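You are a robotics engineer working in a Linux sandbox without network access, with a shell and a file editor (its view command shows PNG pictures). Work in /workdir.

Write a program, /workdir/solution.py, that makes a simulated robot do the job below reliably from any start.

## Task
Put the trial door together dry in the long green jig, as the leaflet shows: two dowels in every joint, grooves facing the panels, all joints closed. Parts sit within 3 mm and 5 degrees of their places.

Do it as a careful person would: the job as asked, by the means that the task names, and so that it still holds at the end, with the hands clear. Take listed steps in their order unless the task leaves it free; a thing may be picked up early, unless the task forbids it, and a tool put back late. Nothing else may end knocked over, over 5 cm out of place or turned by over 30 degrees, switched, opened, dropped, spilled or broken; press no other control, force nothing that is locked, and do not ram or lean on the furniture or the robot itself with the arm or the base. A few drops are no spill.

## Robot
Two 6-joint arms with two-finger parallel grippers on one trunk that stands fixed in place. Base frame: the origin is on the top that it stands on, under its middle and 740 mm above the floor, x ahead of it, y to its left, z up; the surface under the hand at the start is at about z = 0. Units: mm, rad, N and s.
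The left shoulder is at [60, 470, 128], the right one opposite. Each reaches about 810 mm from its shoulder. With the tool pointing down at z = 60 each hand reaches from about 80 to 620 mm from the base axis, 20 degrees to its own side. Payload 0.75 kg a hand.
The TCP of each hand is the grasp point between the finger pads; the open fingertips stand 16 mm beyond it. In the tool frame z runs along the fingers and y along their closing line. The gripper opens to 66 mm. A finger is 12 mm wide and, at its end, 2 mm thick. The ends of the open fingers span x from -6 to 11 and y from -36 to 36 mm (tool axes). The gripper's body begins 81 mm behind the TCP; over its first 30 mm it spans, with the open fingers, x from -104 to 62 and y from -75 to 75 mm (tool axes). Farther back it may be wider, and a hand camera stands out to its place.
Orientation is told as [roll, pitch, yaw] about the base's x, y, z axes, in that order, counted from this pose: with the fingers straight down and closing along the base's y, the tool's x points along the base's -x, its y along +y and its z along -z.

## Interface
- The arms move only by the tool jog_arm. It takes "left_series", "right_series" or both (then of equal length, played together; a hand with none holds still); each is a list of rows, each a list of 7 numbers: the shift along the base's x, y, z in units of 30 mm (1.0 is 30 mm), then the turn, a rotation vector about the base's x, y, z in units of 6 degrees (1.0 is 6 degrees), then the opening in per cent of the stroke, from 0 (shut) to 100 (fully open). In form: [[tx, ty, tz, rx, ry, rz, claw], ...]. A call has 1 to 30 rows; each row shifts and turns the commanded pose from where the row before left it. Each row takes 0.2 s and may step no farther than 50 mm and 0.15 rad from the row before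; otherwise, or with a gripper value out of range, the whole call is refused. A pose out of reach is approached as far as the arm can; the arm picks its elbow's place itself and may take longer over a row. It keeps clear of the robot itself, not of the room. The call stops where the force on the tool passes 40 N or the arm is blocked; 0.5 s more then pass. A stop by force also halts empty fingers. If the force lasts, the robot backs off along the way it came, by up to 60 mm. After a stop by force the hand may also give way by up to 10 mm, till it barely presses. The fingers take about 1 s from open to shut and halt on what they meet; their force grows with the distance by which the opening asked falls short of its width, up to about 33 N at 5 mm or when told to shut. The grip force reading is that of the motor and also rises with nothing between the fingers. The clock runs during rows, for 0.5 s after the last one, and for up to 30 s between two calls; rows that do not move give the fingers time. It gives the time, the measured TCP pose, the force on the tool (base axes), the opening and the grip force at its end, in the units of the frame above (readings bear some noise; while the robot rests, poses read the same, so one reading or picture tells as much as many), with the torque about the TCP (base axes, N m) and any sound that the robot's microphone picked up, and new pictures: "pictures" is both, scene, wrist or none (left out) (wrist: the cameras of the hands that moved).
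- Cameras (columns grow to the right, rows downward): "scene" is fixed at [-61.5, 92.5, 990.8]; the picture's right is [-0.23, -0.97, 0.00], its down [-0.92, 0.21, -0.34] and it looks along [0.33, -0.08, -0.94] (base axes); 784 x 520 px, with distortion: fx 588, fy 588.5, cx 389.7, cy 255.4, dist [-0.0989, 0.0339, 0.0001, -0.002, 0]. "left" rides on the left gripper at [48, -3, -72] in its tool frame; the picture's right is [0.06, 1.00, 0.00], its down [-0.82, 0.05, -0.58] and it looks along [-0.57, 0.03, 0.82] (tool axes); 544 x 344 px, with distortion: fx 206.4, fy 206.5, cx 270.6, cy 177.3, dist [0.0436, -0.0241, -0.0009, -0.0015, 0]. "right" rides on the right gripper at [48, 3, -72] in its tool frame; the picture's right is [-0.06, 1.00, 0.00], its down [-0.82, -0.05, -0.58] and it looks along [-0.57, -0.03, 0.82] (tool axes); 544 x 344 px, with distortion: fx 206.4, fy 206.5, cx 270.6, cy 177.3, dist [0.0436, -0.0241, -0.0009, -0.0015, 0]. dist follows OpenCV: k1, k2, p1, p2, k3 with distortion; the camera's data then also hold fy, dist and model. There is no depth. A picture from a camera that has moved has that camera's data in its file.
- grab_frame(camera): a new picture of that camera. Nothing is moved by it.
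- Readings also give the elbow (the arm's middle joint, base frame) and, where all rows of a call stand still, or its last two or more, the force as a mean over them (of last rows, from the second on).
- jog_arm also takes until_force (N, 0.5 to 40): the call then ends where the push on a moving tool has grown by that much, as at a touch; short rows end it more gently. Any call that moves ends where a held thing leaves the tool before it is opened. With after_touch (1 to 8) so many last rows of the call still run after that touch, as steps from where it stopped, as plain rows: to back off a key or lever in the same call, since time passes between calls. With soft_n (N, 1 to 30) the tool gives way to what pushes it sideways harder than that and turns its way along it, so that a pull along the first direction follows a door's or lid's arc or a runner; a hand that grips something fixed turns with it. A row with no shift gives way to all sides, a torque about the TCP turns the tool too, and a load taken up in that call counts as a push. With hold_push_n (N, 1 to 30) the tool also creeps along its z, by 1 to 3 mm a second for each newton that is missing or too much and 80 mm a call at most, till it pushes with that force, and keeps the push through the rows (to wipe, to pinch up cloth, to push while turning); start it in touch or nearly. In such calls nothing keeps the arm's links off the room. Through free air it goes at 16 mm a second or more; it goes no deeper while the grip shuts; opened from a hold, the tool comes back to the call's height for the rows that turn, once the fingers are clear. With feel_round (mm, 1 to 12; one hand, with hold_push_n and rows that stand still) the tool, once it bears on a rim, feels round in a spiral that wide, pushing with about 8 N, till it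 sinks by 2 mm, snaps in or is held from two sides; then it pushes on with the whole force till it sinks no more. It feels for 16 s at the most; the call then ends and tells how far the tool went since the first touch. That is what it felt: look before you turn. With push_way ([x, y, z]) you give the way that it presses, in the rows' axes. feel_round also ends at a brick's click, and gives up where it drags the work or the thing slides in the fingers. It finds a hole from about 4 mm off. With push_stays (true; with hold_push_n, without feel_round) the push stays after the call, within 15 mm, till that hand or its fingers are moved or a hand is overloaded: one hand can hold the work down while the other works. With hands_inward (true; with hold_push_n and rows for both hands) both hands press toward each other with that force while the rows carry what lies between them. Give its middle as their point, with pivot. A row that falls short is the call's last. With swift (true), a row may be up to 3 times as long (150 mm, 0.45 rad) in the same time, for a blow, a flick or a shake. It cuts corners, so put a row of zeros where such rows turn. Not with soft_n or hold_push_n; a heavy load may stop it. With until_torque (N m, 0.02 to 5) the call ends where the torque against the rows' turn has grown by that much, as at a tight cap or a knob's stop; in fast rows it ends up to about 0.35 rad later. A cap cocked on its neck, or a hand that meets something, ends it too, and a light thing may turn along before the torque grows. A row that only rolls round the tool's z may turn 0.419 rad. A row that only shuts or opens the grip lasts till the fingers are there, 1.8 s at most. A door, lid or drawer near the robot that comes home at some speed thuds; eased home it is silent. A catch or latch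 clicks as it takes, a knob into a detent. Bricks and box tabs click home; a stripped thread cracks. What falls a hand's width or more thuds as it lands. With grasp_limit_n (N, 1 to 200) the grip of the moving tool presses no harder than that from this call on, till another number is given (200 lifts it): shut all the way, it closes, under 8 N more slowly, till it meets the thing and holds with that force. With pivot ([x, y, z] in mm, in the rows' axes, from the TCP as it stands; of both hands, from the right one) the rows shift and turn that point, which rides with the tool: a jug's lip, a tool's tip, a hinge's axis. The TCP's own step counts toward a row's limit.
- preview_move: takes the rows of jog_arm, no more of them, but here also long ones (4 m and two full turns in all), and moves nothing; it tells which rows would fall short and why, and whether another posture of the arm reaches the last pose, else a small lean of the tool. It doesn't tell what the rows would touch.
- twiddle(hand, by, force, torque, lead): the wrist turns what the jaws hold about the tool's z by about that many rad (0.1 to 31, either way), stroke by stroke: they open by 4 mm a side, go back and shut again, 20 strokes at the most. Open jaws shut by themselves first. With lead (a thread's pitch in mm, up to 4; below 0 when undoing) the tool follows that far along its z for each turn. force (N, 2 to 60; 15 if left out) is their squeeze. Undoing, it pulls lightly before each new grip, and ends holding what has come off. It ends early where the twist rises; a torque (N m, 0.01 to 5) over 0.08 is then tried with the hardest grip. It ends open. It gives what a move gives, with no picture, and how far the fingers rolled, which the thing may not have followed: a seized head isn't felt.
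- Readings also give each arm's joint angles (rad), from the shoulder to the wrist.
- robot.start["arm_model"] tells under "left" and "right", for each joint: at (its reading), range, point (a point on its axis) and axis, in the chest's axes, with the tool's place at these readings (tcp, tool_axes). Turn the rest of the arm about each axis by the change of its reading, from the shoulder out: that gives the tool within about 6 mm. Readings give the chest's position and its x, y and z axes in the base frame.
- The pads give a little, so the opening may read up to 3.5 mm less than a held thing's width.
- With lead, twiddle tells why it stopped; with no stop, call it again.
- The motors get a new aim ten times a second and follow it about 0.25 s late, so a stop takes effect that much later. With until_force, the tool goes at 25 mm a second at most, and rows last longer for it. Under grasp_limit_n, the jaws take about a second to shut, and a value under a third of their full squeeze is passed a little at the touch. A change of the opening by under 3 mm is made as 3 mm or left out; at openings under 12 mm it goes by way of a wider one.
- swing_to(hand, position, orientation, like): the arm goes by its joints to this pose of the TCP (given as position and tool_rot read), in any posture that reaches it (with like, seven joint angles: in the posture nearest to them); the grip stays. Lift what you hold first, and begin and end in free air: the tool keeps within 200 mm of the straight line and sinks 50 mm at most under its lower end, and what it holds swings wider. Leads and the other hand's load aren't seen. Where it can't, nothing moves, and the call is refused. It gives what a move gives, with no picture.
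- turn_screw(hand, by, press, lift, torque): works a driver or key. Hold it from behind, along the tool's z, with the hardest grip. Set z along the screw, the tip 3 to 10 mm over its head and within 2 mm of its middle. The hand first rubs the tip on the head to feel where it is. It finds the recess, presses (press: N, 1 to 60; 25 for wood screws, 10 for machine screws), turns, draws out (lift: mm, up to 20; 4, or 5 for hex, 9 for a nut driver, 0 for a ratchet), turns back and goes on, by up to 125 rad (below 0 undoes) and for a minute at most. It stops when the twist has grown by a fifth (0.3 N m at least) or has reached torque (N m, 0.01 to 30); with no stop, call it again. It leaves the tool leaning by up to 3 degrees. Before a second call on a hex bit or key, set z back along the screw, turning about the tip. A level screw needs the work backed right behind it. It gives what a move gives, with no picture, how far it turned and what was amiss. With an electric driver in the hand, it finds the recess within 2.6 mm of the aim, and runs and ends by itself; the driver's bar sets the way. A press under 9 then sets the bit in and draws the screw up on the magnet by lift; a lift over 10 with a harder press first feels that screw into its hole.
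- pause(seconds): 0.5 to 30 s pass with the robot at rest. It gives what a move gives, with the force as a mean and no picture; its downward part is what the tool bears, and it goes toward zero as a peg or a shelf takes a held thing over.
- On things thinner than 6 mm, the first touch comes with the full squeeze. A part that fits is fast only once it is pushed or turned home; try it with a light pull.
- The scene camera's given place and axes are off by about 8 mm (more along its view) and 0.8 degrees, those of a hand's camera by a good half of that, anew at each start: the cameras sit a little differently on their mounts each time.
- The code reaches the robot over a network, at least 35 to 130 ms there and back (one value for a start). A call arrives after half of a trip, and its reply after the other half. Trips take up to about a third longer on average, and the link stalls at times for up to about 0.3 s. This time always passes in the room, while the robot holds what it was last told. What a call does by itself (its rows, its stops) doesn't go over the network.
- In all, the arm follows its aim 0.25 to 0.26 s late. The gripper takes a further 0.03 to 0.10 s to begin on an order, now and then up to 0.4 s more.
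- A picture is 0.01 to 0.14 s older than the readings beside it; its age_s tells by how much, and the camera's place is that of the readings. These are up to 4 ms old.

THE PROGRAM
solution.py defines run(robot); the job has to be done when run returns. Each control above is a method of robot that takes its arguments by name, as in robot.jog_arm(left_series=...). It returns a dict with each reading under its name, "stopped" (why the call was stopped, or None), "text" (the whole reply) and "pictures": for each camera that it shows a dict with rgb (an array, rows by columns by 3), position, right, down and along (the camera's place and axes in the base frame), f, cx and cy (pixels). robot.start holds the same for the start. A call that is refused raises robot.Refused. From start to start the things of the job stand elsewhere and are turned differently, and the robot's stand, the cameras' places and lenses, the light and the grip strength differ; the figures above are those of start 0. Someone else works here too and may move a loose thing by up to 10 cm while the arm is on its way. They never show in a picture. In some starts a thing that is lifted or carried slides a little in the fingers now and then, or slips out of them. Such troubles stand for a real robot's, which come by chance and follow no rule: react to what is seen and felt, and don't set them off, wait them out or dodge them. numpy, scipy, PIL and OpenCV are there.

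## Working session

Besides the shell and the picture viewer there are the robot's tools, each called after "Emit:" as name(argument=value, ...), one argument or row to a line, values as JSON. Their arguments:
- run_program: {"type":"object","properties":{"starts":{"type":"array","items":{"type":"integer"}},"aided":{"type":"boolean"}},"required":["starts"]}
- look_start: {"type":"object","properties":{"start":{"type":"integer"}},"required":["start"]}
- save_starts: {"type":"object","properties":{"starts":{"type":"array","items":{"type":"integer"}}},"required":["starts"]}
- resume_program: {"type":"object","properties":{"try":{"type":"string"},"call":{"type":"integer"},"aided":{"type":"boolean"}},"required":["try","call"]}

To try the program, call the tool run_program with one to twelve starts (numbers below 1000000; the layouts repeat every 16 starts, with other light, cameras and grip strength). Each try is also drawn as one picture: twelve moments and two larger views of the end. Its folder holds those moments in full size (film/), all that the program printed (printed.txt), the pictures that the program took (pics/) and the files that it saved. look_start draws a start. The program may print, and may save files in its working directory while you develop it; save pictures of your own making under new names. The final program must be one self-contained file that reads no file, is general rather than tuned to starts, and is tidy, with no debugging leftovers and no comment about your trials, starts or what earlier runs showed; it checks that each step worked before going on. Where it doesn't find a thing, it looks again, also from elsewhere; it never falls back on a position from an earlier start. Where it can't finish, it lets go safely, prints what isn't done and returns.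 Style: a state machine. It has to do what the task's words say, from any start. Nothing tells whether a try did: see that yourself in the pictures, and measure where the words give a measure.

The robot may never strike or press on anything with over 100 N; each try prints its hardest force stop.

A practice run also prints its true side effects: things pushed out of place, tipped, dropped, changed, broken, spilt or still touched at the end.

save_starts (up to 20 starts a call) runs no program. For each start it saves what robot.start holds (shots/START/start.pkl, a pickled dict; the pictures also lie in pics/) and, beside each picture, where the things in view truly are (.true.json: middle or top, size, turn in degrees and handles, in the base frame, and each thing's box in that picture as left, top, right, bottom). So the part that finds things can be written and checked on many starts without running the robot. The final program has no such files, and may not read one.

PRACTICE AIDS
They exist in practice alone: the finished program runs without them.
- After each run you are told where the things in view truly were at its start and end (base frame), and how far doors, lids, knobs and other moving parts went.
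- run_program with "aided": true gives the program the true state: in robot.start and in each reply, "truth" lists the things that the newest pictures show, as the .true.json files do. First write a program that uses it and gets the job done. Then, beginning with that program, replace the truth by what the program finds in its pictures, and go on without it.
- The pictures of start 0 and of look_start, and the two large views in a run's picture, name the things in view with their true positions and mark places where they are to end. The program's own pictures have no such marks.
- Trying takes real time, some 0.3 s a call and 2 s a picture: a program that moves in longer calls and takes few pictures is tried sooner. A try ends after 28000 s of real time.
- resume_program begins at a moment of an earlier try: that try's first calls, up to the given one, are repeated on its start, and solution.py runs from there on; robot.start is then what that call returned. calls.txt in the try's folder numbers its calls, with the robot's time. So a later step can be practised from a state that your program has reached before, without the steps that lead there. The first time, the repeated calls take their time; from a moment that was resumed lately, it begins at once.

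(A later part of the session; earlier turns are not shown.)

```bash
cd /workdir && grep  "rack\|seen" runs/039_start27/log.txt | cut -c1-170; cat dev/ylean.py; cat dev/dbg.py
```

```text
[1077]   rack 2 0 [-0.16 -0.09 11.04 -0.33  0.21  0.11] [  7. -10.   9.]
[1079]   rack -2 1.3 [ 1.86 -2.91 10.64  0.07  0.2   0.26] [-2.  5.  2.]
[1081]   rack 2 0.7 [-1.24  0.32 11.39 -0.54  0.18 -0.06] [ 5. -9.  6.]
[1083]   rack -2 1.7 [ 2.   -2.55 10.61  0.28  0.27  0.25] [-6.  9. -0.]
[1085]   rack 3 1.4 [-2.2   1.38 11.64 -0.49  0.23 -0.07] [  6. -12.   9.]
[1087]   rack -3 2.4 [ 2.83 -3.45 10.62  0.23  0.22  0.3 ] [-6. 11.  0.]
[1089]   rack 3 2.1 [-3.3   1.67 11.7  -0.53  0.22 -0.19] [  6. -12.  10.]
[1091]   rack -3 2.9 [ 3.02 -4.86 10.44  0.22  0.39  0.23] [-6. 11.  0.]
[1093]   rack 4 1.8 [-3.48  1.15 12.09 -0.72  0.17 -0.26] [  6. -12.  10.]
[1095]   rack -4 3.5 [ 3.55 -5.77 10.4   0.15  0.41  0.23] [-6. 10. -0.]
[1097]   rack 4 2.4 [-2.95  2.28 12.55 -0.52  0.52 -0.49] [  6. -12.   9.]
[1099]   rack -4 3.5 [ 3.51 -5.51 10.48  0.45  0.19  0.12] [-5. 11. -0.]
[1101]   rack 5 2.5 [-3.96  2.86 12.57 -0.59  0.57 -0.41] [  6. -12.  10.]
[1103]   rack -5 3.8 [ 4.42 -6.69 10.74  0.42  0.28  0.19] [-6. 12. -0.]
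[1105]   rack 5 2.8 [-3.98  2.95 12.6  -0.61  0.15 -0.43] [  6. -12.   9.]
[1107]   rack -5 4.0 [ 3.04 -6.45 10.49  0.5   0.01  0.29] [-6. 12.  0.]
[1109]   rack 3 3.2 [-2.49  1.7  11.84 -0.42  0.43 -0.22] [  6. -12.   9.]
[1111]   rack -2 4.0 [ 3.59 -4.1  10.42  0.34  0.03  0.25] [-5. 11.  0.]
[1113]   rack 0 2.7 [-0.58 -1.28 10.5  -0.33  0.39  0.18] [  6. -10.   8.]
[1115]   rack 0 3.5 [-2.05 -1.43 10.35 -0.27  0.24 -0.16] [  6. -10.   8.]
[1119]   seen [-1.89 -3.11 10.39  0.12 -0.2  -0.45]
[1125]   seen [ 0.73 -0.89 10.37  0.39  0.25 -0.16]
[1169]   seen [-0.9  -0.09 -1.56 -0.23 -0.06 -0.14]
"""ylean.py run: refits the uprights near the work freely at every look; prints their tops' offsets"""
exec(open('/workdir/dev/dbg.py').read())
def log(*a): pass
r=Run(sys.argv[1]); P=set(r.pics()); last=None
for n in sorted(r.ck):
    if n not in P or n-1 not in P: continue
    j=r.state(n); w=j.world
    if j.piece is None or j.piece.shape in (LOWER_RAIL,): continue
    key=(j.piece.name,len(j.done),j.state)
    if j.state in ('poise','lower','slide') and key[:2]==(last or ())[:2] and j.state!='lower': continue
    last=key
    ups=[p for p in j.done+[j.piece] if p.shape in UPRIGHTS and p.body and (p is j.piece or p.body in j.neighbours())]
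    if not ups: continue
    pics=[r.pic(k,w) for k in (n-1,n)]; out=''
    for h in SIDE:
        for e,s in zip(w.errors[h][1:],(w.DRIFT,w.JITTER)): e.value=e.value*0; w.fade(e,0.0,np.diag(s**2))
    for p in dict.fromkeys(ups): w.put(p.body,p.support.body,p.body.place.value,(0.3,0.7,0.3,0.015,0.015,0.01))
    agreement(w,pics,j.jig); agreement(w,pics,j.rack)
    for p in dict.fromkeys(ups):
        s=agreement(w,pics[::-1],p.body); T=inv(w.place(j.done[0].body))@w.place(p.body)
        A=adjoint(pose(-180*Z)); sd=np.sqrt(np.diag(A@w.cov[p.body.place.rows,p.body.place.rows]@A.T))
        out+=' | %s top %s (%.1f %.1f) foot y %.1f s%.2f'%(p.name[:6],apply(T-p.seat,180*Z).round(1),sd[0],sd[1],(T-p.seat)[1,3],s)
    print(n,j.state[:5],j.piece.name[-22:],'rail y %.1f'%j.done[0].body.place.value[1,3],out,flush=True)
import sys,pickle,glob,time
exec(''.join(open(f).read() for f in sorted(glob.glob('/workdir/src/[a-z]_*.py'))))
np.set_printoptions(precision=2,suppress=True,linewidth=200)
def toolof(d,h): return pose(d[h+'_position'],Rotation.from_euler('xyz',d[h+'_tool_rot']).as_matrix()@TOOL_DOWN)
def picof(d,c):
    return Picture(c,d['pictures'][c],d)
def worldof(d):
    return World(picof(d,'scene').told,{h:inv(toolof(d,h))@picof(d,h).told for h in SIDE},{h:read_posture(d,h) for h in SIDE})
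def sheet(ims,c,name='/workdir/pics/a.png'):
    H=max(i.shape[0] for i in ims);W=max(i.shape[1] for i in ims)
    ims=[cv2.copyMakeBorder(i,0,H-i.shape[0],0,W-i.shape[1],0) for i in ims]
    while len(ims)%c: ims.append(ims[0]*0)
    cv2.imwrite(name,np.vstack([np.hstack(ims[i:i+c]) for i in range(0,len(ims),c)])[:,:,::-1])
def overlay(w,p,sc=2,bodies=None):
    im=p.rgb.copy(); im[~p.free]=im[~p.free]//2+np.uint8([0,0,60])
    im=cv2.resize(im,None,fx=sc,fy=sc,interpolation=cv2.INTER_CUBIC)
    for b in bodies or w.bodies:
        P=w.outline(p,b)[0]; q=np.round((p.pixels(apply(w.view(p,b)[0],P))+.5)*sc-.5).astype(int); [cv2.circle(im,(int(a),int(b)),int(sc//3),(255,0,255),-1) for a,b in q]
    return im
def loadrec(run):
    R=pickle.load(open(f'/workdir/runs/{run}/rec.pkl','rb')); out=[]; last=None
    for n,k,r in R:
        if 'time_s' in r: last=r
        d=dict(last); d.update(call=n,args=k,text=r['text'],pictures={c:dict(p,rgb=cv2.imdecode(p['rgb'],1)) for c,p in r['pictures'].items()}); out.append(d)
    return out
def extra(t): return [l for l in t.split('\n') if not l.startswith(('left_','right_','chest','time_s')) and 'joints allow' not in l]
import io,zlib
def fmt(T): return '%s %s'%(np.round(T[:3,3],1),np.round(Rotation.from_matrix(T[:3,:3]).as_euler('xyz',degrees=True),2))
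def fd(d): return np.round(np.r_[d[:3],d[3:]/DEG],2)
def unpack(run,name):
    return pickle.loads(b''.join(open(f,'rb').read() for f in sorted(glob.glob(f'/workdir/runs/{run}/{name}.*'))))
class Run:
    """A recorded try: r[call] is the reply, r.pic(call) the picture, r.state(call) the last checkpoint up to that call."""
    def __init__(s,name):
        s.R=unpack(name,'rec'); s.base,s.ck=unpack(name,'ck')
    def __getitem__(s,n):
        i=n-s.base; c,k,r=s.R[i]; last=next(x[2] for x in s.R[i::-1] if 'time_s' in x[2])
        return dict(last,call=c,args=k,text=r['text'],pictures={c:dict(p,rgb=cv2.imdecode(p['rgb'],1)) for c,p in r['pictures'].items()})
    def pics(s,a=0,b=10**6): return [i+s.base for i,x in enumerate(s.R) if x[0]=='grab_frame' and a<=i+s.base<=b]
    def pic(s,n,w=None):
        d=s[n]; p=picof(d,list(d['pictures'])[0]); return w.mask(p) if w else p
    def state(s,n):
        class U(pickle.Unpickler):
            def persistent_load(s,k): return None if k=='ROBOT' else globals().get(k,Job)
        return U(io.BytesIO(zlib.decompress(s.ck[max([k for k in s.ck if k<=n] or [min(s.ck)])]))).load()
def crop(im,c,half,sc=1):
    c=(np.array(c)*sc).astype(int); h=(np.array(half)*sc).astype(int)
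    im=cv2.copyMakeBorder(im,h[1],h[1],h[0],h[0],0); c=np.clip(c,0,np.array(im.shape[1::-1])-2*h)
    return im[c[1]:c[1]+2*h[1],c[0]:c[0]+2*h[0]]
def label(im,t):
    im=np.ascontiguousarray(im); cv2.putText(im,str(t),(3,14),0,.5,(0,255,255),1); return im
```

```bash
cd /workdir && grep -v "look\|wider\|CHECKPOINT $" runs/037_start27/log.txt | awk -F'[][]' '$2>905' | grep -v nudge | cut -c1-150
```

```text
[907]   align [ 0.72 -0.3  -0.   -0.85 -0.12 -0.3 ]
[910]   align [ 0.14  0.03 -0.   -0.95  0.03 -0.04]
[910] CHECKPOINT lower dowel in the right stile t=1973
[911]   lower [ 0.87  0.93 18.97 -0.86  0.15 -0.04] [-1.51 -1.49  4.26]
[912]   lower () [ 1.64  1.05 16.35 -1.23  0.34 -0.09] [-1.66 -2.63  6.42]
[912] CHECKPOINT push dowel in the right stile t=1978
[914] CHECKPOINT release dowel in the right stile t=1980
[916] CHECKPOINT check dowel in the right stile t=1983
[918]   RESULT dowel in the right stile [ 0.17  0.83 16.4  -1.18  0.19  0.01] 0.9 0.6
[918] CHECKPOINT press dowel in the right stile t=1983
[923]   touch right 6.1 1.1 [ 0.69 -0.82  1.85]
[924]   press 10 [0.8 1.1] r [ 0.07  1.22 15.77] [-1. -2.  9.]
[925]   press 14 [0.8 1.1] r [-0.05  0.98 15.05] [ 0. -0. 17.]
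[926]   press 18 [0.8 1.1] r [ 0.33  0.65 13.04] [-5. -8. 12.]
[927]   press 21 [0.8 1.1] r [ 1.26 -0.55  6.54] [ 1. -0. 19.]
[928]   press 21 [0.8 1.1] r [ 0.35 -0.8   1.98] [-2. -5. 17.]
[929]   press 21 [0.8 1.1] r [ 0.1  -0.72  1.77] [-4. -8. 17.]
[931]   left at [ 1.47 -0.14  3.52] 1.1
[933] CHECKPOINT check dowel in the right stile t=2036
[935]   RESULT dowel in the right stile [ 0.33  0.3   0.34 -0.45  0.51 -0.  ] 0.8 0.3
[935] CHECKPOINT choose dowel in the right stile t=2036
[935]   grip right 11 0 0 4.7 51
[935] CHECKPOINT reach dowel in the right stile t=2036
[939] CHECKPOINT grasp dowel in the right stile t=2051
[942]   width 4.6 32.7
[942] CHECKPOINT hoist dowel in the right stile t=2057
[945]   held 55 [ 0.05  1.13  0.37  0.47 -0.02 -0.  ]
[945] CHECKPOINT carry dowel in the right stile t=2061
[947]   watch left 180 45 72 12
[951]   held [-0.02  1.09 -0.05  0.38  0.03  0.  ]
[951] CHECKPOINT poise dowel in the right stile t=2074
[954]   align [-0.29 -0.55 -0.    0.19  0.68 -0.07]
[962]   align [ 0.01  0.04 -0.    0.43  0.6  -0.01]
[962] CHECKPOINT lower dowel in the right stile t=2086
[963]   lower [ 0.66  0.06 19.88  0.41  0.69 -0.02] [-4.75 -7.52 -0.89]
[964]   lower () [ 1.2   0.24 19.34  0.4   0.58 -0.12] [ 0.57  0.51 10.15]
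[965]   lower (1.2, 1.2, 0.0) [ 1.96  0.71 17.45  0.29  0.79 -0.21] [-0.51 -1.99  7.56]
[965] CHECKPOINT push dowel in the right stile t=2097
[967] CHECKPOINT release dowel in the right stile t=2099
[969] CHECKPOINT check dowel in the right stile t=2102
[971]   RESULT dowel in the right stile [ 0.43  0.48 17.63 -0.45  0.56 -0.01] 0.89 1.0
[971] CHECKPOINT press dowel in the right stile t=2102
[974]   touch right 3.0 1.1 [-0.3  -0.63  1.89]
[975]   press 10 [0.8 1.1] r [ 0.72  2.31 17.  ] [ 3.  4. 18.]
[976]   press 14 [0.8 1.1] r [-0.97  1.94 16.85] [ 1.  1. 19.]
[977]   press 18 [0.8 1.1] r [-1.22  1.17 16.73] [-4. -5. 16.]
[978]   press 21 [0.8 1.1] r [-1.03  0.84 16.5 ] [-1. -2. 21.]
[979]   press 24 [0.8 1.1] r [ 0.69  0.36 16.02] [ 4.  4. 32.]
[980]   press 25 [0.8 1.1] r [ 1.38 -0.24 15.28] [ 0. -1. 29.]
[981]   press 25 [0.8 1.1] r [ 1.54 -0.36 14.74] [ 0. -2. 26.]
[982]   press 25 [0.8 1.1] r [ 0.13 -1.66 14.21] [-3. -5. 21.]
[983]   press 25 [0.8 1.1] r [ 0.15 -1.58 13.56] [-3. -4. 22.]
[984]   press 25 [0.8 1.1] r [ 0.6  -1.21 12.9 ] [ 0. -1. 24.]
[985]   press 25 [0.8 1.1] r [ 0.93 -0.69 12.42] [ 2.  0. 30.]
[986]   press 25 [0.8 1.1] r [ 1.57 -0.45 11.66] [ 5.  5. 36.]
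[987]   press 25 [0.8 1.1] r [ 2.4  -0.18 11.15] [ 3.  1. 31.]
[988]   press 25 [0.8 1.1] r [ 1.25 -0.43  9.38] [ 0. -3. 23.]
[989]   press 25 [0.8 1.1] r [ 0.88 -0.34  7.55] [-4. -8. 19.]
[990]   press 25 [0.8 1.1] r [ 0.59 -0.16  4.89] [-2. -5. 22.]
[992]   left at [-1.13 -0.25  7.  ] 1.1
[994] TROUBLE press the part does not go home
[994] CHECKPOINT revisit dowel in the right stile t=2215
[994] CHECKPOINT check dowel in the right stile t=2215
[996]   RESULT dowel in the right stile [ 0.14  0.13  3.89 -0.15  0.25 -0.  ] 0.79 -0.3
[996] CHECKPOINT press dowel in the right stile t=2215
[999]   touch right 3.0 1.1 [-0.05  0.21  1.48]
[1000]   press 10 [0.8 1.1] r [ 1.54 -0.31  4.78] [-2. -5. 13.]
[1001]   press 14 [0.8 1.1] r [ 1.29 -0.27  4.67] [-3. -6. 16.]
[1002]   press 18 [0.8 1.1] r [ 1.16 -0.16  3.6 ] [ 1. -1. 22.]
[1003]   press 21 [0.8 1.1] r [ 1.53 -0.5   1.71] [ 3.  1. 26.]
[1004]   press 21 [0.8 1.1] r [ 0.07 -0.56  1.39] [ 1. -1. 27.]
[1006]   left at [ 0.81 -0.42  2.4 ] 1.1
[1008] CHECKPOINT check dowel in the right stile t=2259
[1010]   RESULT dowel in the right stile [ 0.24 -0.04  0.44  0.07  0.37 -0.  ] 0.84 -0.3
[1010] CHECKPOINT choose dowel in the right stile t=2259
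[1010]   grip right 20 0 33 13.3 39
[1010]   grip right 20 0 36 13.2 46
[1010]   grip right 20 0 39 13.1 52
[1010] CHECKPOINT reach top rail t=2259
[1014] CHECKPOINT grasp top rail t=2274
[1016]   width 11.1 33.4
[1016] CHECKPOINT hoist top rail t=2279
[1019]   tops [array([0., 0., 0.]), array([0., 0., 0.]), array([0., 0., 0.])]
[1019]   held 130 [-0.1   0.24  2.68 -0.11  0.37  0.2 ]
[1019] CHECKPOINT carry top rail t=2283
[1022]   watch left 180 57 60 34
[1025]   tops [array([0.93, 0.6 , 0.16]), array([-0.5 , -0.9 ,  0.16]), array([-1.6 ,  0.  , -0.02])]
[1025]   held [ 0.24 -0.37  3.26 -0.23 -0.62 -0.09]
[1025] CHECKPOINT poise top rail t=2300
[1029]   tops [array([0.88, 0.64, 0.28]), array([ 0.16, -0.94,  0.14]), array([-2.16, -0.03, -0.02])]
[1029]   align [-0.04  4.12  0.01 -0.25 -0.31 -0.01]
[1039]   tops [array([0.92, 0.67, 0.34]), array([-0.14, -0.8 ,  0.18]), array([-2.3 , -0.05, -0.02])]
[1039]   align [ 1.74  0.41 -0.    0.19 -0.14 -0.16]
[1043]   tops [array([0.93, 0.72, 0.4 ]), array([ 0.08, -0.87,  0.19]), array([-1.99, -0.08, -0.  ])]
[1043]   align [-0.57  0.33  0.24  0.01  0.39 -0.15]
[1043] CHECKPOINT lower top rail t=2324
[1044]   lower [-0.08  0.11 13.25  0.    0.39 -0.11] [-1.86 -3.83  0.68]
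[1045]   lower () [ 0.54  0.35 12.55  0.09  0.41 -0.3 ] [ 0.77 -0.5   8.02]
[1046]   lower (1.2, 1.2, 0.017453292519943295) [ 2.41  0.9  11.68  0.11  0.42 -0.48] [-3.58 -6.4   2.84]
[1046] CHECKPOINT push top rail t=2336
[1050]   tops [array([3.4 , 2.12, 0.44]), array([ 2.35, -0.96,  0.19]), array([-2.04, -0.11,  0.  ])]
[1050]   seen [ 3.12  3.45 11.5   0.38  0.87 -0.6 ]
[1054] CHECKPOINT release top rail t=2350
[1056] CHECKPOINT check top rail t=2353
[1056]   watch left 180 57 60 34
[1057]   watch right 180 45 72 34
[1060]   RESULT top rail [ 1.49 -0.36 11.63  0.49  0.06 -0.06] 0.98 0.8
[1060] CHECKPOINT press top rail t=2362
[1068]   touch left 3.0 7.0 [-0.82 -0.34 -0.41]
[1074]   touch right 7.7 5.9 [-0.64 -0.44  0.3 ]
[1077]   press 10 [0.  2.5 0.  0. ] l [ 0.77 -2.24 11.12] [-0.  1. 11.] r [ 0.89 -1.38  9.66] [-4. -9.  7.]
[1080]   press 14 [0.   0.   0.   0.03] l [-1.28 -2.27 11.06] [ 4. -5. 14.] r [-1.47 -1.09  9.78] [ 6.  8. 15.]
[1083]   press 18 [0.   2.5  0.   0.03] l [-0.9  -2.08 10.28] [ 4. -5. 15.] r [-2.55 -0.36  9.58] [ 5.  8. 18.]
[1086]   press 21 [0 4 0 0] l [ 1.75 -1.82  8.14] [ 4. -3. 27.] r [-0.5   1.45  9.39] [ 1.  2. 23.]
[1089]   press 24 [0.  2.5 0.  0. ] l [ 0.21 -1.42  7.94] [ 2. -3. 28.] r [-0.19  1.59  8.9 ] [-1. -1. 29.]
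[1092]   press 24 [0.   0.   0.   0.03] l [-1.2  -1.06  8.26] [ 5. -7. 22.] r [-1.22 -0.11  9.19] [ 4.  6. 22.]
[1095]   press 24 [0.   2.5  0.   0.03] l [-1.34 -0.92  8.1 ] [ 2. -4. 18.] r [-1.95 -1.52  9.26] [ 3.  4. 21.]
[1098]   press 24 [0 4 0 0] l [ 0.17 -1.09  7.57] [ 2. -3. 27.] r [-1.38  1.44  8.8 ] [ 1.  2. 27.]
[1101]   press 24 [0.  2.5 0.  0. ] l [ 0.98 -1.06  7.5 ] [ 3. -3. 26.] r [-0.63  0.83  8.66] [-1. -1. 28.]
[1104]   press 24 [0.   0.   0.   0.03] l [-0.36 -0.7   7.63] [ 5. -7. 22.] r [-1.22 -1.42  8.87] [ 4.  6. 22.]
[1107]   press 24 [0.   2.5  0.   0.03] l [ 0.28 -0.59  7.55] [ 6. -8. 22.] r [-0.5  -2.53  9.02] [ 4.  6. 22.]
[1110]   press 24 [0 4 0 0] l [ 0.66 -0.42  7.02] [ 0. -1. 25.] r [0.54 0.16 8.77] [-3. -2. 22.]
[1113]   press 24 [0.  2.5 0.  0. ] l [ 0.59 -0.26  6.85] [ 0. -1. 26.] r [0.29 0.86 8.54] [-4. -5. 22.]
[1116]   press 24 [0.   0.   0.   0.03] l [-0.39 -0.58  7.33] [ 6. -7. 24.] r [-1.34  1.01  8.9 ] [ 4.  9. 22.]
[1119]   press 24 [0.   2.5  0.   0.03] l [-0.7  -0.55  7.38] [ 6. -7. 22.] r [-1.72  0.57  8.83] [ 4. 10. 22.]
[1122]   press 24 [0 4 0 0] l [ 5.7  -1.84 -2.2 ] [ 3. -1. 16.] r [0.89 0.59 3.85] [-1. -2. 20.]
[1125]   press 24 [0.  2.5 0.  0. ] l [  6.98  -3.54 -20.03] [-5.  4. -4.] r [  7.16   3.   -25.03] [2. 3. 4.]
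[1128]   left at [  6.74  -3.37 -20.02] 7.0
[1129]   left at [  6.83   2.61 -23.19] 5.9
[1132] TROUBLE press a move was cut short
[1132] CHECKPOINT revisit top rail t=2509
[1132] CHECKPOINT check top rail t=2509
[1132]   watch left 180 57 60 34
[1133]   watch right 180 45 72 34
[1136]   RESULT top rail [ 2.61 -1.6  11.56  0.52  1.63 -0.03] 0.31 1.6
[1136] TROUBLE check the part is not seen in its place
[1136] CHECKPOINT regrip top rail t=2523
[1137]   watch right 180 45 72 12
[1144]   width 0.0 26.0
[1144] TROUBLE regrip the fingers did not close on the part
[1144] CHECKPOINT let_go top rail t=2545
[1146] CHECKPOINT revisit top rail t=2549
[1146] CHECKPOINT check top rail t=2549
[1146]   watch left 180 57 60 34
[1148]   watch right 180 57 72 34
[1151]   RESULT top rail [-9.85 -1.93  9.04 -0.99  0.26 -0.05] 0.33 -11.0
[1151] TROUBLE check the part is not seen in its place
[1151] CHECKPOINT regrip top rail t=2560
[1152]   watch right 180 45 72 12
[1159]   width 0.0 22.8
[1159] TROUBLE regrip the fingers did not close on the part
[1159] CHECKPOINT let_go top rail t=2582
[1161] CHECKPOINT revisit top rail t=2587
[1161] CHECKPOINT check top rail t=2587
[1161]   watch left 180 57 60 34
[1163]   watch right 180 57 72 34
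[1166]   RESULT top rail [-10.71  -4.16   8.8   -1.51  -0.09  -0.11] 0.28 -11.9
[1166] TROUBLE check the part is not seen in its place
[1166] CHECKPOINT regrip top rail t=2599
[1167]   watch right 180 45 72 12
[1179]   width 0.0 25.6
[1179] TROUBLE regrip the fingers did not close on the part
[1179] CHECKPOINT let_go top rail t=2628
[1181] CHECKPOINT revisit top rail t=2632
[1181] CHECKPOINT check top rail t=2632
[1181]   watch left 180 57 60 34
[1183]   watch right 180 57 72 34
[1186]   RESULT top rail [-10.76  -5.07   8.15  -1.79  -0.39  -0.14] 0.24 -11.9
[1186] TROUBLE check the part is not seen in its place
[1186] CHECKPOINT regrip top rail t=2644
[1187]   watch right 180 45 72 12
[1195]   width 0.0 25.6
[1195] TROUBLE regrip the fingers did not close on the part
[1195] CHECKPOINT let_go top rail t=2667
[1197] CHECKPOINT revisit top rail t=2672
[1197] CHECKPOINT check top rail t=2672
[1197]   watch left 180 57 60 34
[1199]   watch right 180 57 72 34
[1202]   RESULT top rail [-10.43  -5.18   8.    -1.9   -0.34  -0.05] 0.29 -11.6
[1202] TROUBLE check the part is not seen in its place
[1202] CHECKPOINT regrip top rail t=2683
[1203]   watch right 180 45 72 12
[1211]   width 0.0 23.7
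[1211] TROUBLE regrip the fingers did not close on the part
[1211] CHECKPOINT let_go top rail t=2706
[1213] CHECKPOINT revisit top rail t=2711
[1213] CHECKPOINT check top rail t=2711
[1213]   watch left 180 57 60 34
[1215]   watch right 180 57 72 34
[1218]   RESULT top rail [-10.01  -4.63   8.06  -1.88  -0.27   0.13] 0.25 -11.2
[1218] TROUBLE check the part is not seen in its place
[1218] CHECKPOINT regrip top rail t=2722
[1219]   watch right 180 45 72 12
[1227]   width 0.0 25.8
[1227] TROUBLE regrip the fingers did not close on the part
[1227] CHECKPOINT let_go top rail t=2745
[1229] CHECKPOINT revisit top rail t=2750
[1229] CHECKPOINT check top rail t=2750
[1229]   watch left 180 57 60 34
[1231]   watch right 180 57 72 34
[1234]   RESULT top rail [-10.69  -4.29   5.25  -1.15  -0.15   0.08] 0.24 -12.0
[1234] TROUBLE check the part is not seen in its place
[1234] CHECKPOINT regrip top rail t=2761
[1235]   watch right 180 45 72 12
[1247]   width 0.0 22.8
[1247] TROUBLE regrip the fingers did not close on the part
[1247] CHECKPOINT let_go top rail t=2790
[1249] CHECKPOINT give_up top rail t=2795
[1249] CHECKPOINT withdraw top rail t=2795
[1249] CHECKPOINT retire top rail t=2795
[1253] CHECKPOINT report top rail t=2813
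[1253] real 1432.72749209404
```

```bash
cd /workdir && timeout 500 python3 dev/ylean.py 037_start27 2>&1 | head -24 | cut -c1-260
```

```text
839 reach dowel in the muntin rail y -1.0  | muntin top [ 1.2 -0.3 -0.1] (0.3 0.6) foot y -0.0 s0.84
860 lower dowel in the muntin rail y -0.9  | muntin top [ 0.9 -0.9 -0.1] (0.3 0.5) foot y 0.1 s0.83
868 press dowel in the muntin rail y -0.6  | muntin top [ 1.4 -0.1 -0.1] (0.3 0.5) foot y 0.3 s0.71
882 reach wel in the right stile rail y -0.8  | right  top [ 1.8 -0.8  0. ] (0.5 1.4) foot y -0.1 s0.49
910 lower wel in the right stile rail y -0.0  | right  top [0.5 0.3 0.1] (0.3 0.4) foot y 0.2 s0.80
918 press wel in the right stile rail y 0.0  | right  top [0.5 0.4 0.1] (0.3 0.4) foot y 0.1 s0.73
935 reach wel in the right stile rail y 0.5  | right  top [-0.5  2.3  0. ] (0.3 0.5) foot y 0.1 s0.74
962 lower wel in the right stile rail y 1.0  | right  top [-0.4  2.2  0.1] (0.3 0.6) foot y 0.1 s0.66
971 press wel in the right stile rail y 0.6  | right  top [0.8 1.4 0.1] (0.3 0.5) foot y -0.2 s0.70
996 press wel in the right stile rail y 0.7  | right  top [-0.6  1.2  0.1] (0.3 0.5) foot y 0.0 s0.67
1010 reach top rail rail y 1.0  | left s top [ 0.  0. -0.] (2.7 2.8) foot y 0.0 s0.00 | muntin top [-0.9  0.3  0. ] (0.4 1.3) foot y 0.0 s0.38 | right  top [-0.5  0.7  0. ] (0.3 0.5) foot y 0.2 s0.68
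1043 lower top rail rail y 0.7  | left s top [0.8 0.5 0.5] (0.4 0.4) foot y -0.2 s0.73 | muntin top [ 0.1 -1.1  0.1] (0.6 0.8) foot y -0.3 s0.49 | right  top [-2.  -0.1  0. ] (2.7 2.8) foot y 0.0 s0.24
1050 push top rail rail y 0.8  | left s top [3.2 1.9 0.5] (0.4 0.4) foot y 0.0 s0.77 | muntin top [ 3.3 -1.2  0.1] (0.7 0.8) foot y -0.4 s0.49 | right  top [-3.5 -0.9 -0. ] (1.8 2.6) foot y -0.1 s0.30
1060 press top rail rail y 1.1  | left s top [0.1 2.  0.5] (0.5 0.3) foot y 0.0 s0.72 | muntin top [1.6 0.9 0.4] (0.3 0.4) foot y -0.1 s0.56 | right  top [1.6 2.7 0.1] (0.6 0.4) foot y 0.4 s0.82
1064 press top rail rail y 1.0  | left s top [0.7 2.  0.5] (0.3 0.4) foot y -0.1 s0.63 | muntin top [ 1.8 -0.3  0.4] (2.7 2.8) foot y -0.0 s0.00 | right  top [ 0.4  3.7 -0. ] (0.5 1.7) foot y 0.2 s0.46
1076 press top rail rail y 1.0  | left s top [1.1 1.9 0.5] (0.4 0.4) foot y -0.0 s0.45 | muntin top [ 1.8 -0.3  0.4] (2.7 2.8) foot y -0.0 s0.00 | right  top [ 0.3  2.9 -0. ] (0.3 1.2) foot y 0.1 s0.53
1079 press top rail rail y 1.0  | left s top [-0.7  0.9  0.5] (0.3 0.3) foot y 0.1 s0.38 | muntin top [ 1.8 -0.3  0.4] (2.7 2.8) foot y -0.0 s0.00 | right  top [-1.7  2.1  0. ] (0.3 1.1) foot y 0.1 s0.59
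1082 press top rail rail y 1.0  | left s top [-3.3  1.1  0.5] (0.3 0.4) foot y -0.0 s0.54 | muntin top [ 1.8 -0.3  0.4] (2.7 2.8) foot y -0.0 s0.00 | right  top [-2.6  4.2 -0.1] (0.3 1.8) foot y 0.2 s0.46
1085 press top rail rail y 1.0  | left s top [-3.7  0.8  0.5] (0.3 0.3) foot y 0.1 s0.47 | muntin top [ 1.8 -0.3  0.4] (2.7 2.8) foot y -0.0 s0.00 | right  top [-4.6 -1.1 -0.1] (0.3 1.2) foot y -0.2 s0.43
1088 press top rail rail y 1.0  | left s top [-0.2  2.1  0.5] (0.4 2.8) foot y 0.0 s0.21 | muntin top [ 1.8 -0.3  0.4] (2.7 2.8) foot y -0.0 s0.00 | right  top [0.3 2.3 0. ] (2.7 2.8) foot y 0.0 s0.32
1091 press top rail rail y 1.0  | left s top [1.  2.1 0.5] (2.7 2.8) foot y 0.0 s0.03 | muntin top [ 1.8 -0.3  0.4] (2.7 2.8) foot y -0.0 s0.00 | right  top [-4.7  1.4 -0.1] (0.3 1.0) foot y 0.0 s0.39
1094 press top rail rail y 1.0  | left s top [1.  2.1 0.5] (2.7 2.8) foot y 0.0 s0.07 | muntin top [ 1.8 -0.3  0.4] (2.7 2.8) foot y -0.0 s0.00 | right  top [-5.9  1.7 -0.1] (0.3 0.9) foot y 0.0 s0.51
1097 press top rail rail y 1.0  | left s top [1.  2.1 0.5] (2.7 2.8) foot y 0.0 s0.14 | muntin top [ 1.8 -0.3  0.4] (2.7 2.8) foot y -0.0 s0.00 | right  top [0.3 2.3 0. ] (2.7 2.8) foot y 0.0 s0.19
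1100 press top rail rail y 1.0  | left s top [1.  2.1 0.5] (2.7 2.8) foot y 0.0 s0.16 | muntin top [ 1.8 -0.3  0.4] (2.7 2.8) foot y -0.0 s0.00 | right  top [-8.6  2.9 -0.2] (0.3 0.7) foot y -0.1 s0.46
```

```bash
cd /workdir && grep  "press\|touch\|left at" runs/039_start27/log.txt | sed 's/  */ /g' | cut -c1-200; cat dev/ed.py
```

```text
[1131] touch both (array([-0.22, 0.1 , 0.62]), array([ 3.2 , -2.9 , 3.25])) (array([0.13, 0.16, 2.23]), array([ 2.92, 2.79, 15.46]))
[1134] press 10 [] l [-0.84 -0.08 11.24] [-0.1 0.1 0. ] [ 4. -3. 6.] r [ 0.74 -0.54 11.2 ] [-0.3 -0. -0.3] [ -4. -10. 7.] [13.5, 13.0]
[1135] press 15 [] l [-0.35 -0.53 11.08] [-0.2 -0. -0.5] [-1. 1. 14.] r [-1.79 -0.92 11.44] [ 0.4 -0.2 -0.1] [ 5. 6. 14.] [13.5, 12.7]
[1136] press 15 [0. 1.2] l [ 0.13 1.16 10.38] [-0.3 -0.1 -0.1] [ 2. -3. 16.] r [ 2.61 0.87 11.16] [-0.2 -0. -0.3] [-4. -8. 12.] [13.5, 13.0]
[1137] press 15 [0. 2.5] l [ 1.21 -1.59 9.6 ] [-0. 0.2 0. ] [-3. 4. 11.] r [-3.85 -1.87 11.34] [-0.5 0.1 0. ] [-1. -2. 5.] [13.5, 13.2]
[1140] press 20 [] l [-1.65 1.05 9.71] [-0.3 -0.2 0.1] [ 5. -6. 17.] r [ 1.96 1.07 11.22] [-0. -0. -0.1] [-4. -7. 16.] [13.5, 13.2]
[1141] press 20 [0. 1.2] l [ 2.12 -1.02 9.05] [-0.3 -0.2 -0.1] [-2. 1. 16.] r [-3.08 -0.86 11.5 ] [ 0. -0.1 -0.2] [ 2. 1. 13.] [13.5, 13.0]
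[1142] press 20 [0. 2.5] l [-2. 1.16 8.94] [-0.3 -0.1 0.1] [ 5. -3. 15.] r [ 2.94 0.99 11.19] [-0.3 -0.2 0.1] [ 0. -3. 26.] [13.5, 13.2]
[1145] press 24 [] l [0.51 0.49 8.77] [ 0.1 0.2 -0.3] [-6. 6. 16.] r [-2.13 0.62 11.23] [ 0.2 -0.1 -0.1] [ 4. 5. 18.] [13.5, 12.7]
[1146] press 24 [0. 1.2] l [-2.16 1.53 8.68] [-0.2 0.2 0. ] [-0. 1. 14.] r [ 2.26 1.47 11.19] [-0. -0.1 0.2] [ 0. -3. 27.] [13.5, 13.2]
[1147] press 24 [0. 2.5] l [ 2.47 -1.24 8.46] [-0.5 0.3 -0. ] [-4. 4. 18.] r [-2.69 -1.08 11.28] [-0.2 -0. -0.1] [ 0. 1. 17.] [13.5, 13.0]
[1150] press 27 [] l [-1.75 0.35 8.36] [-0.3 -0.1 0.4] [ 3. -2. 19.] r [ 1.39 0.24 11.16] [-0.2 0.2 0.1] [-3. -5. 21.] [13.5, 12.7]
[1151] press 27 [0. 1.2] l [ 2.52 -0.72 8.08] [-0.5 -0. -0. ] [-2. 2. 21.] r [-1.58 -0.77 11.27] [ 0. -0. -0.2] [ 1. 0. 18.] [13.5, 13.0]
[1152] press 27 [0. 2.5] l [-2.04 0.84 8.41] [-0.7 -0. 0.1] [ 3. -3. 23.] r [ 2.93 0.46 10.93] [-0.3 0.1 0. ] [-3. -6. 25.] [13.5, 13.0]
[1155] press 30 [] l [ 0.24 -0.61 8.36] [-0.1 -0.1 0. ] [-4. 6. 22.] r [-0.97 -0.56 11.24] [ 0.5 -0. -0.4] [ 5. 8. 26.] [13.5, 13.0]
[1156] press 30 [0. 1.2] l [-1.8 1.44 8.43] [-0.6 0.2 0.3] [-0. -1. 26.] r [ 1.13 1.3 10.95] [-0.3 0. 0.2] [-2. -4. 27.] [13.5, 12.7]
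[1157] press 30 [0. 2.5] l [ 2.13 -1.53 7.8 ] [-0.4 -0. 0.1] [-0. 2. 28.] r [-2.35 -1.55 11.19] [-0.4 -0. -0.1] [-1. -2. 19.] [13.5, 13.2]
[1161] left at [-0.77 -0.08 8.32] 13.5
[1163] left at [ 1.77 0.87 11.65] 13.0
def sub(f,a,b):
    f='/workdir/src/'+f; s=open(f).read(); assert s.count(a)==1,(f,a,s.count(a)); open(f,'w').write(s.replace(a,b))
def between(f,a,b,new):
    """replace from the start of a up to the start of b"""
    f='/workdir/src/'+f; s=open(f).read(); assert s.count(a)==1,(f,a,s.count(a)); i=s.index(a); j=s.index(b,i+1) if b else len(s); open(f,'w').write(s[:i]+new+s[j:])
```

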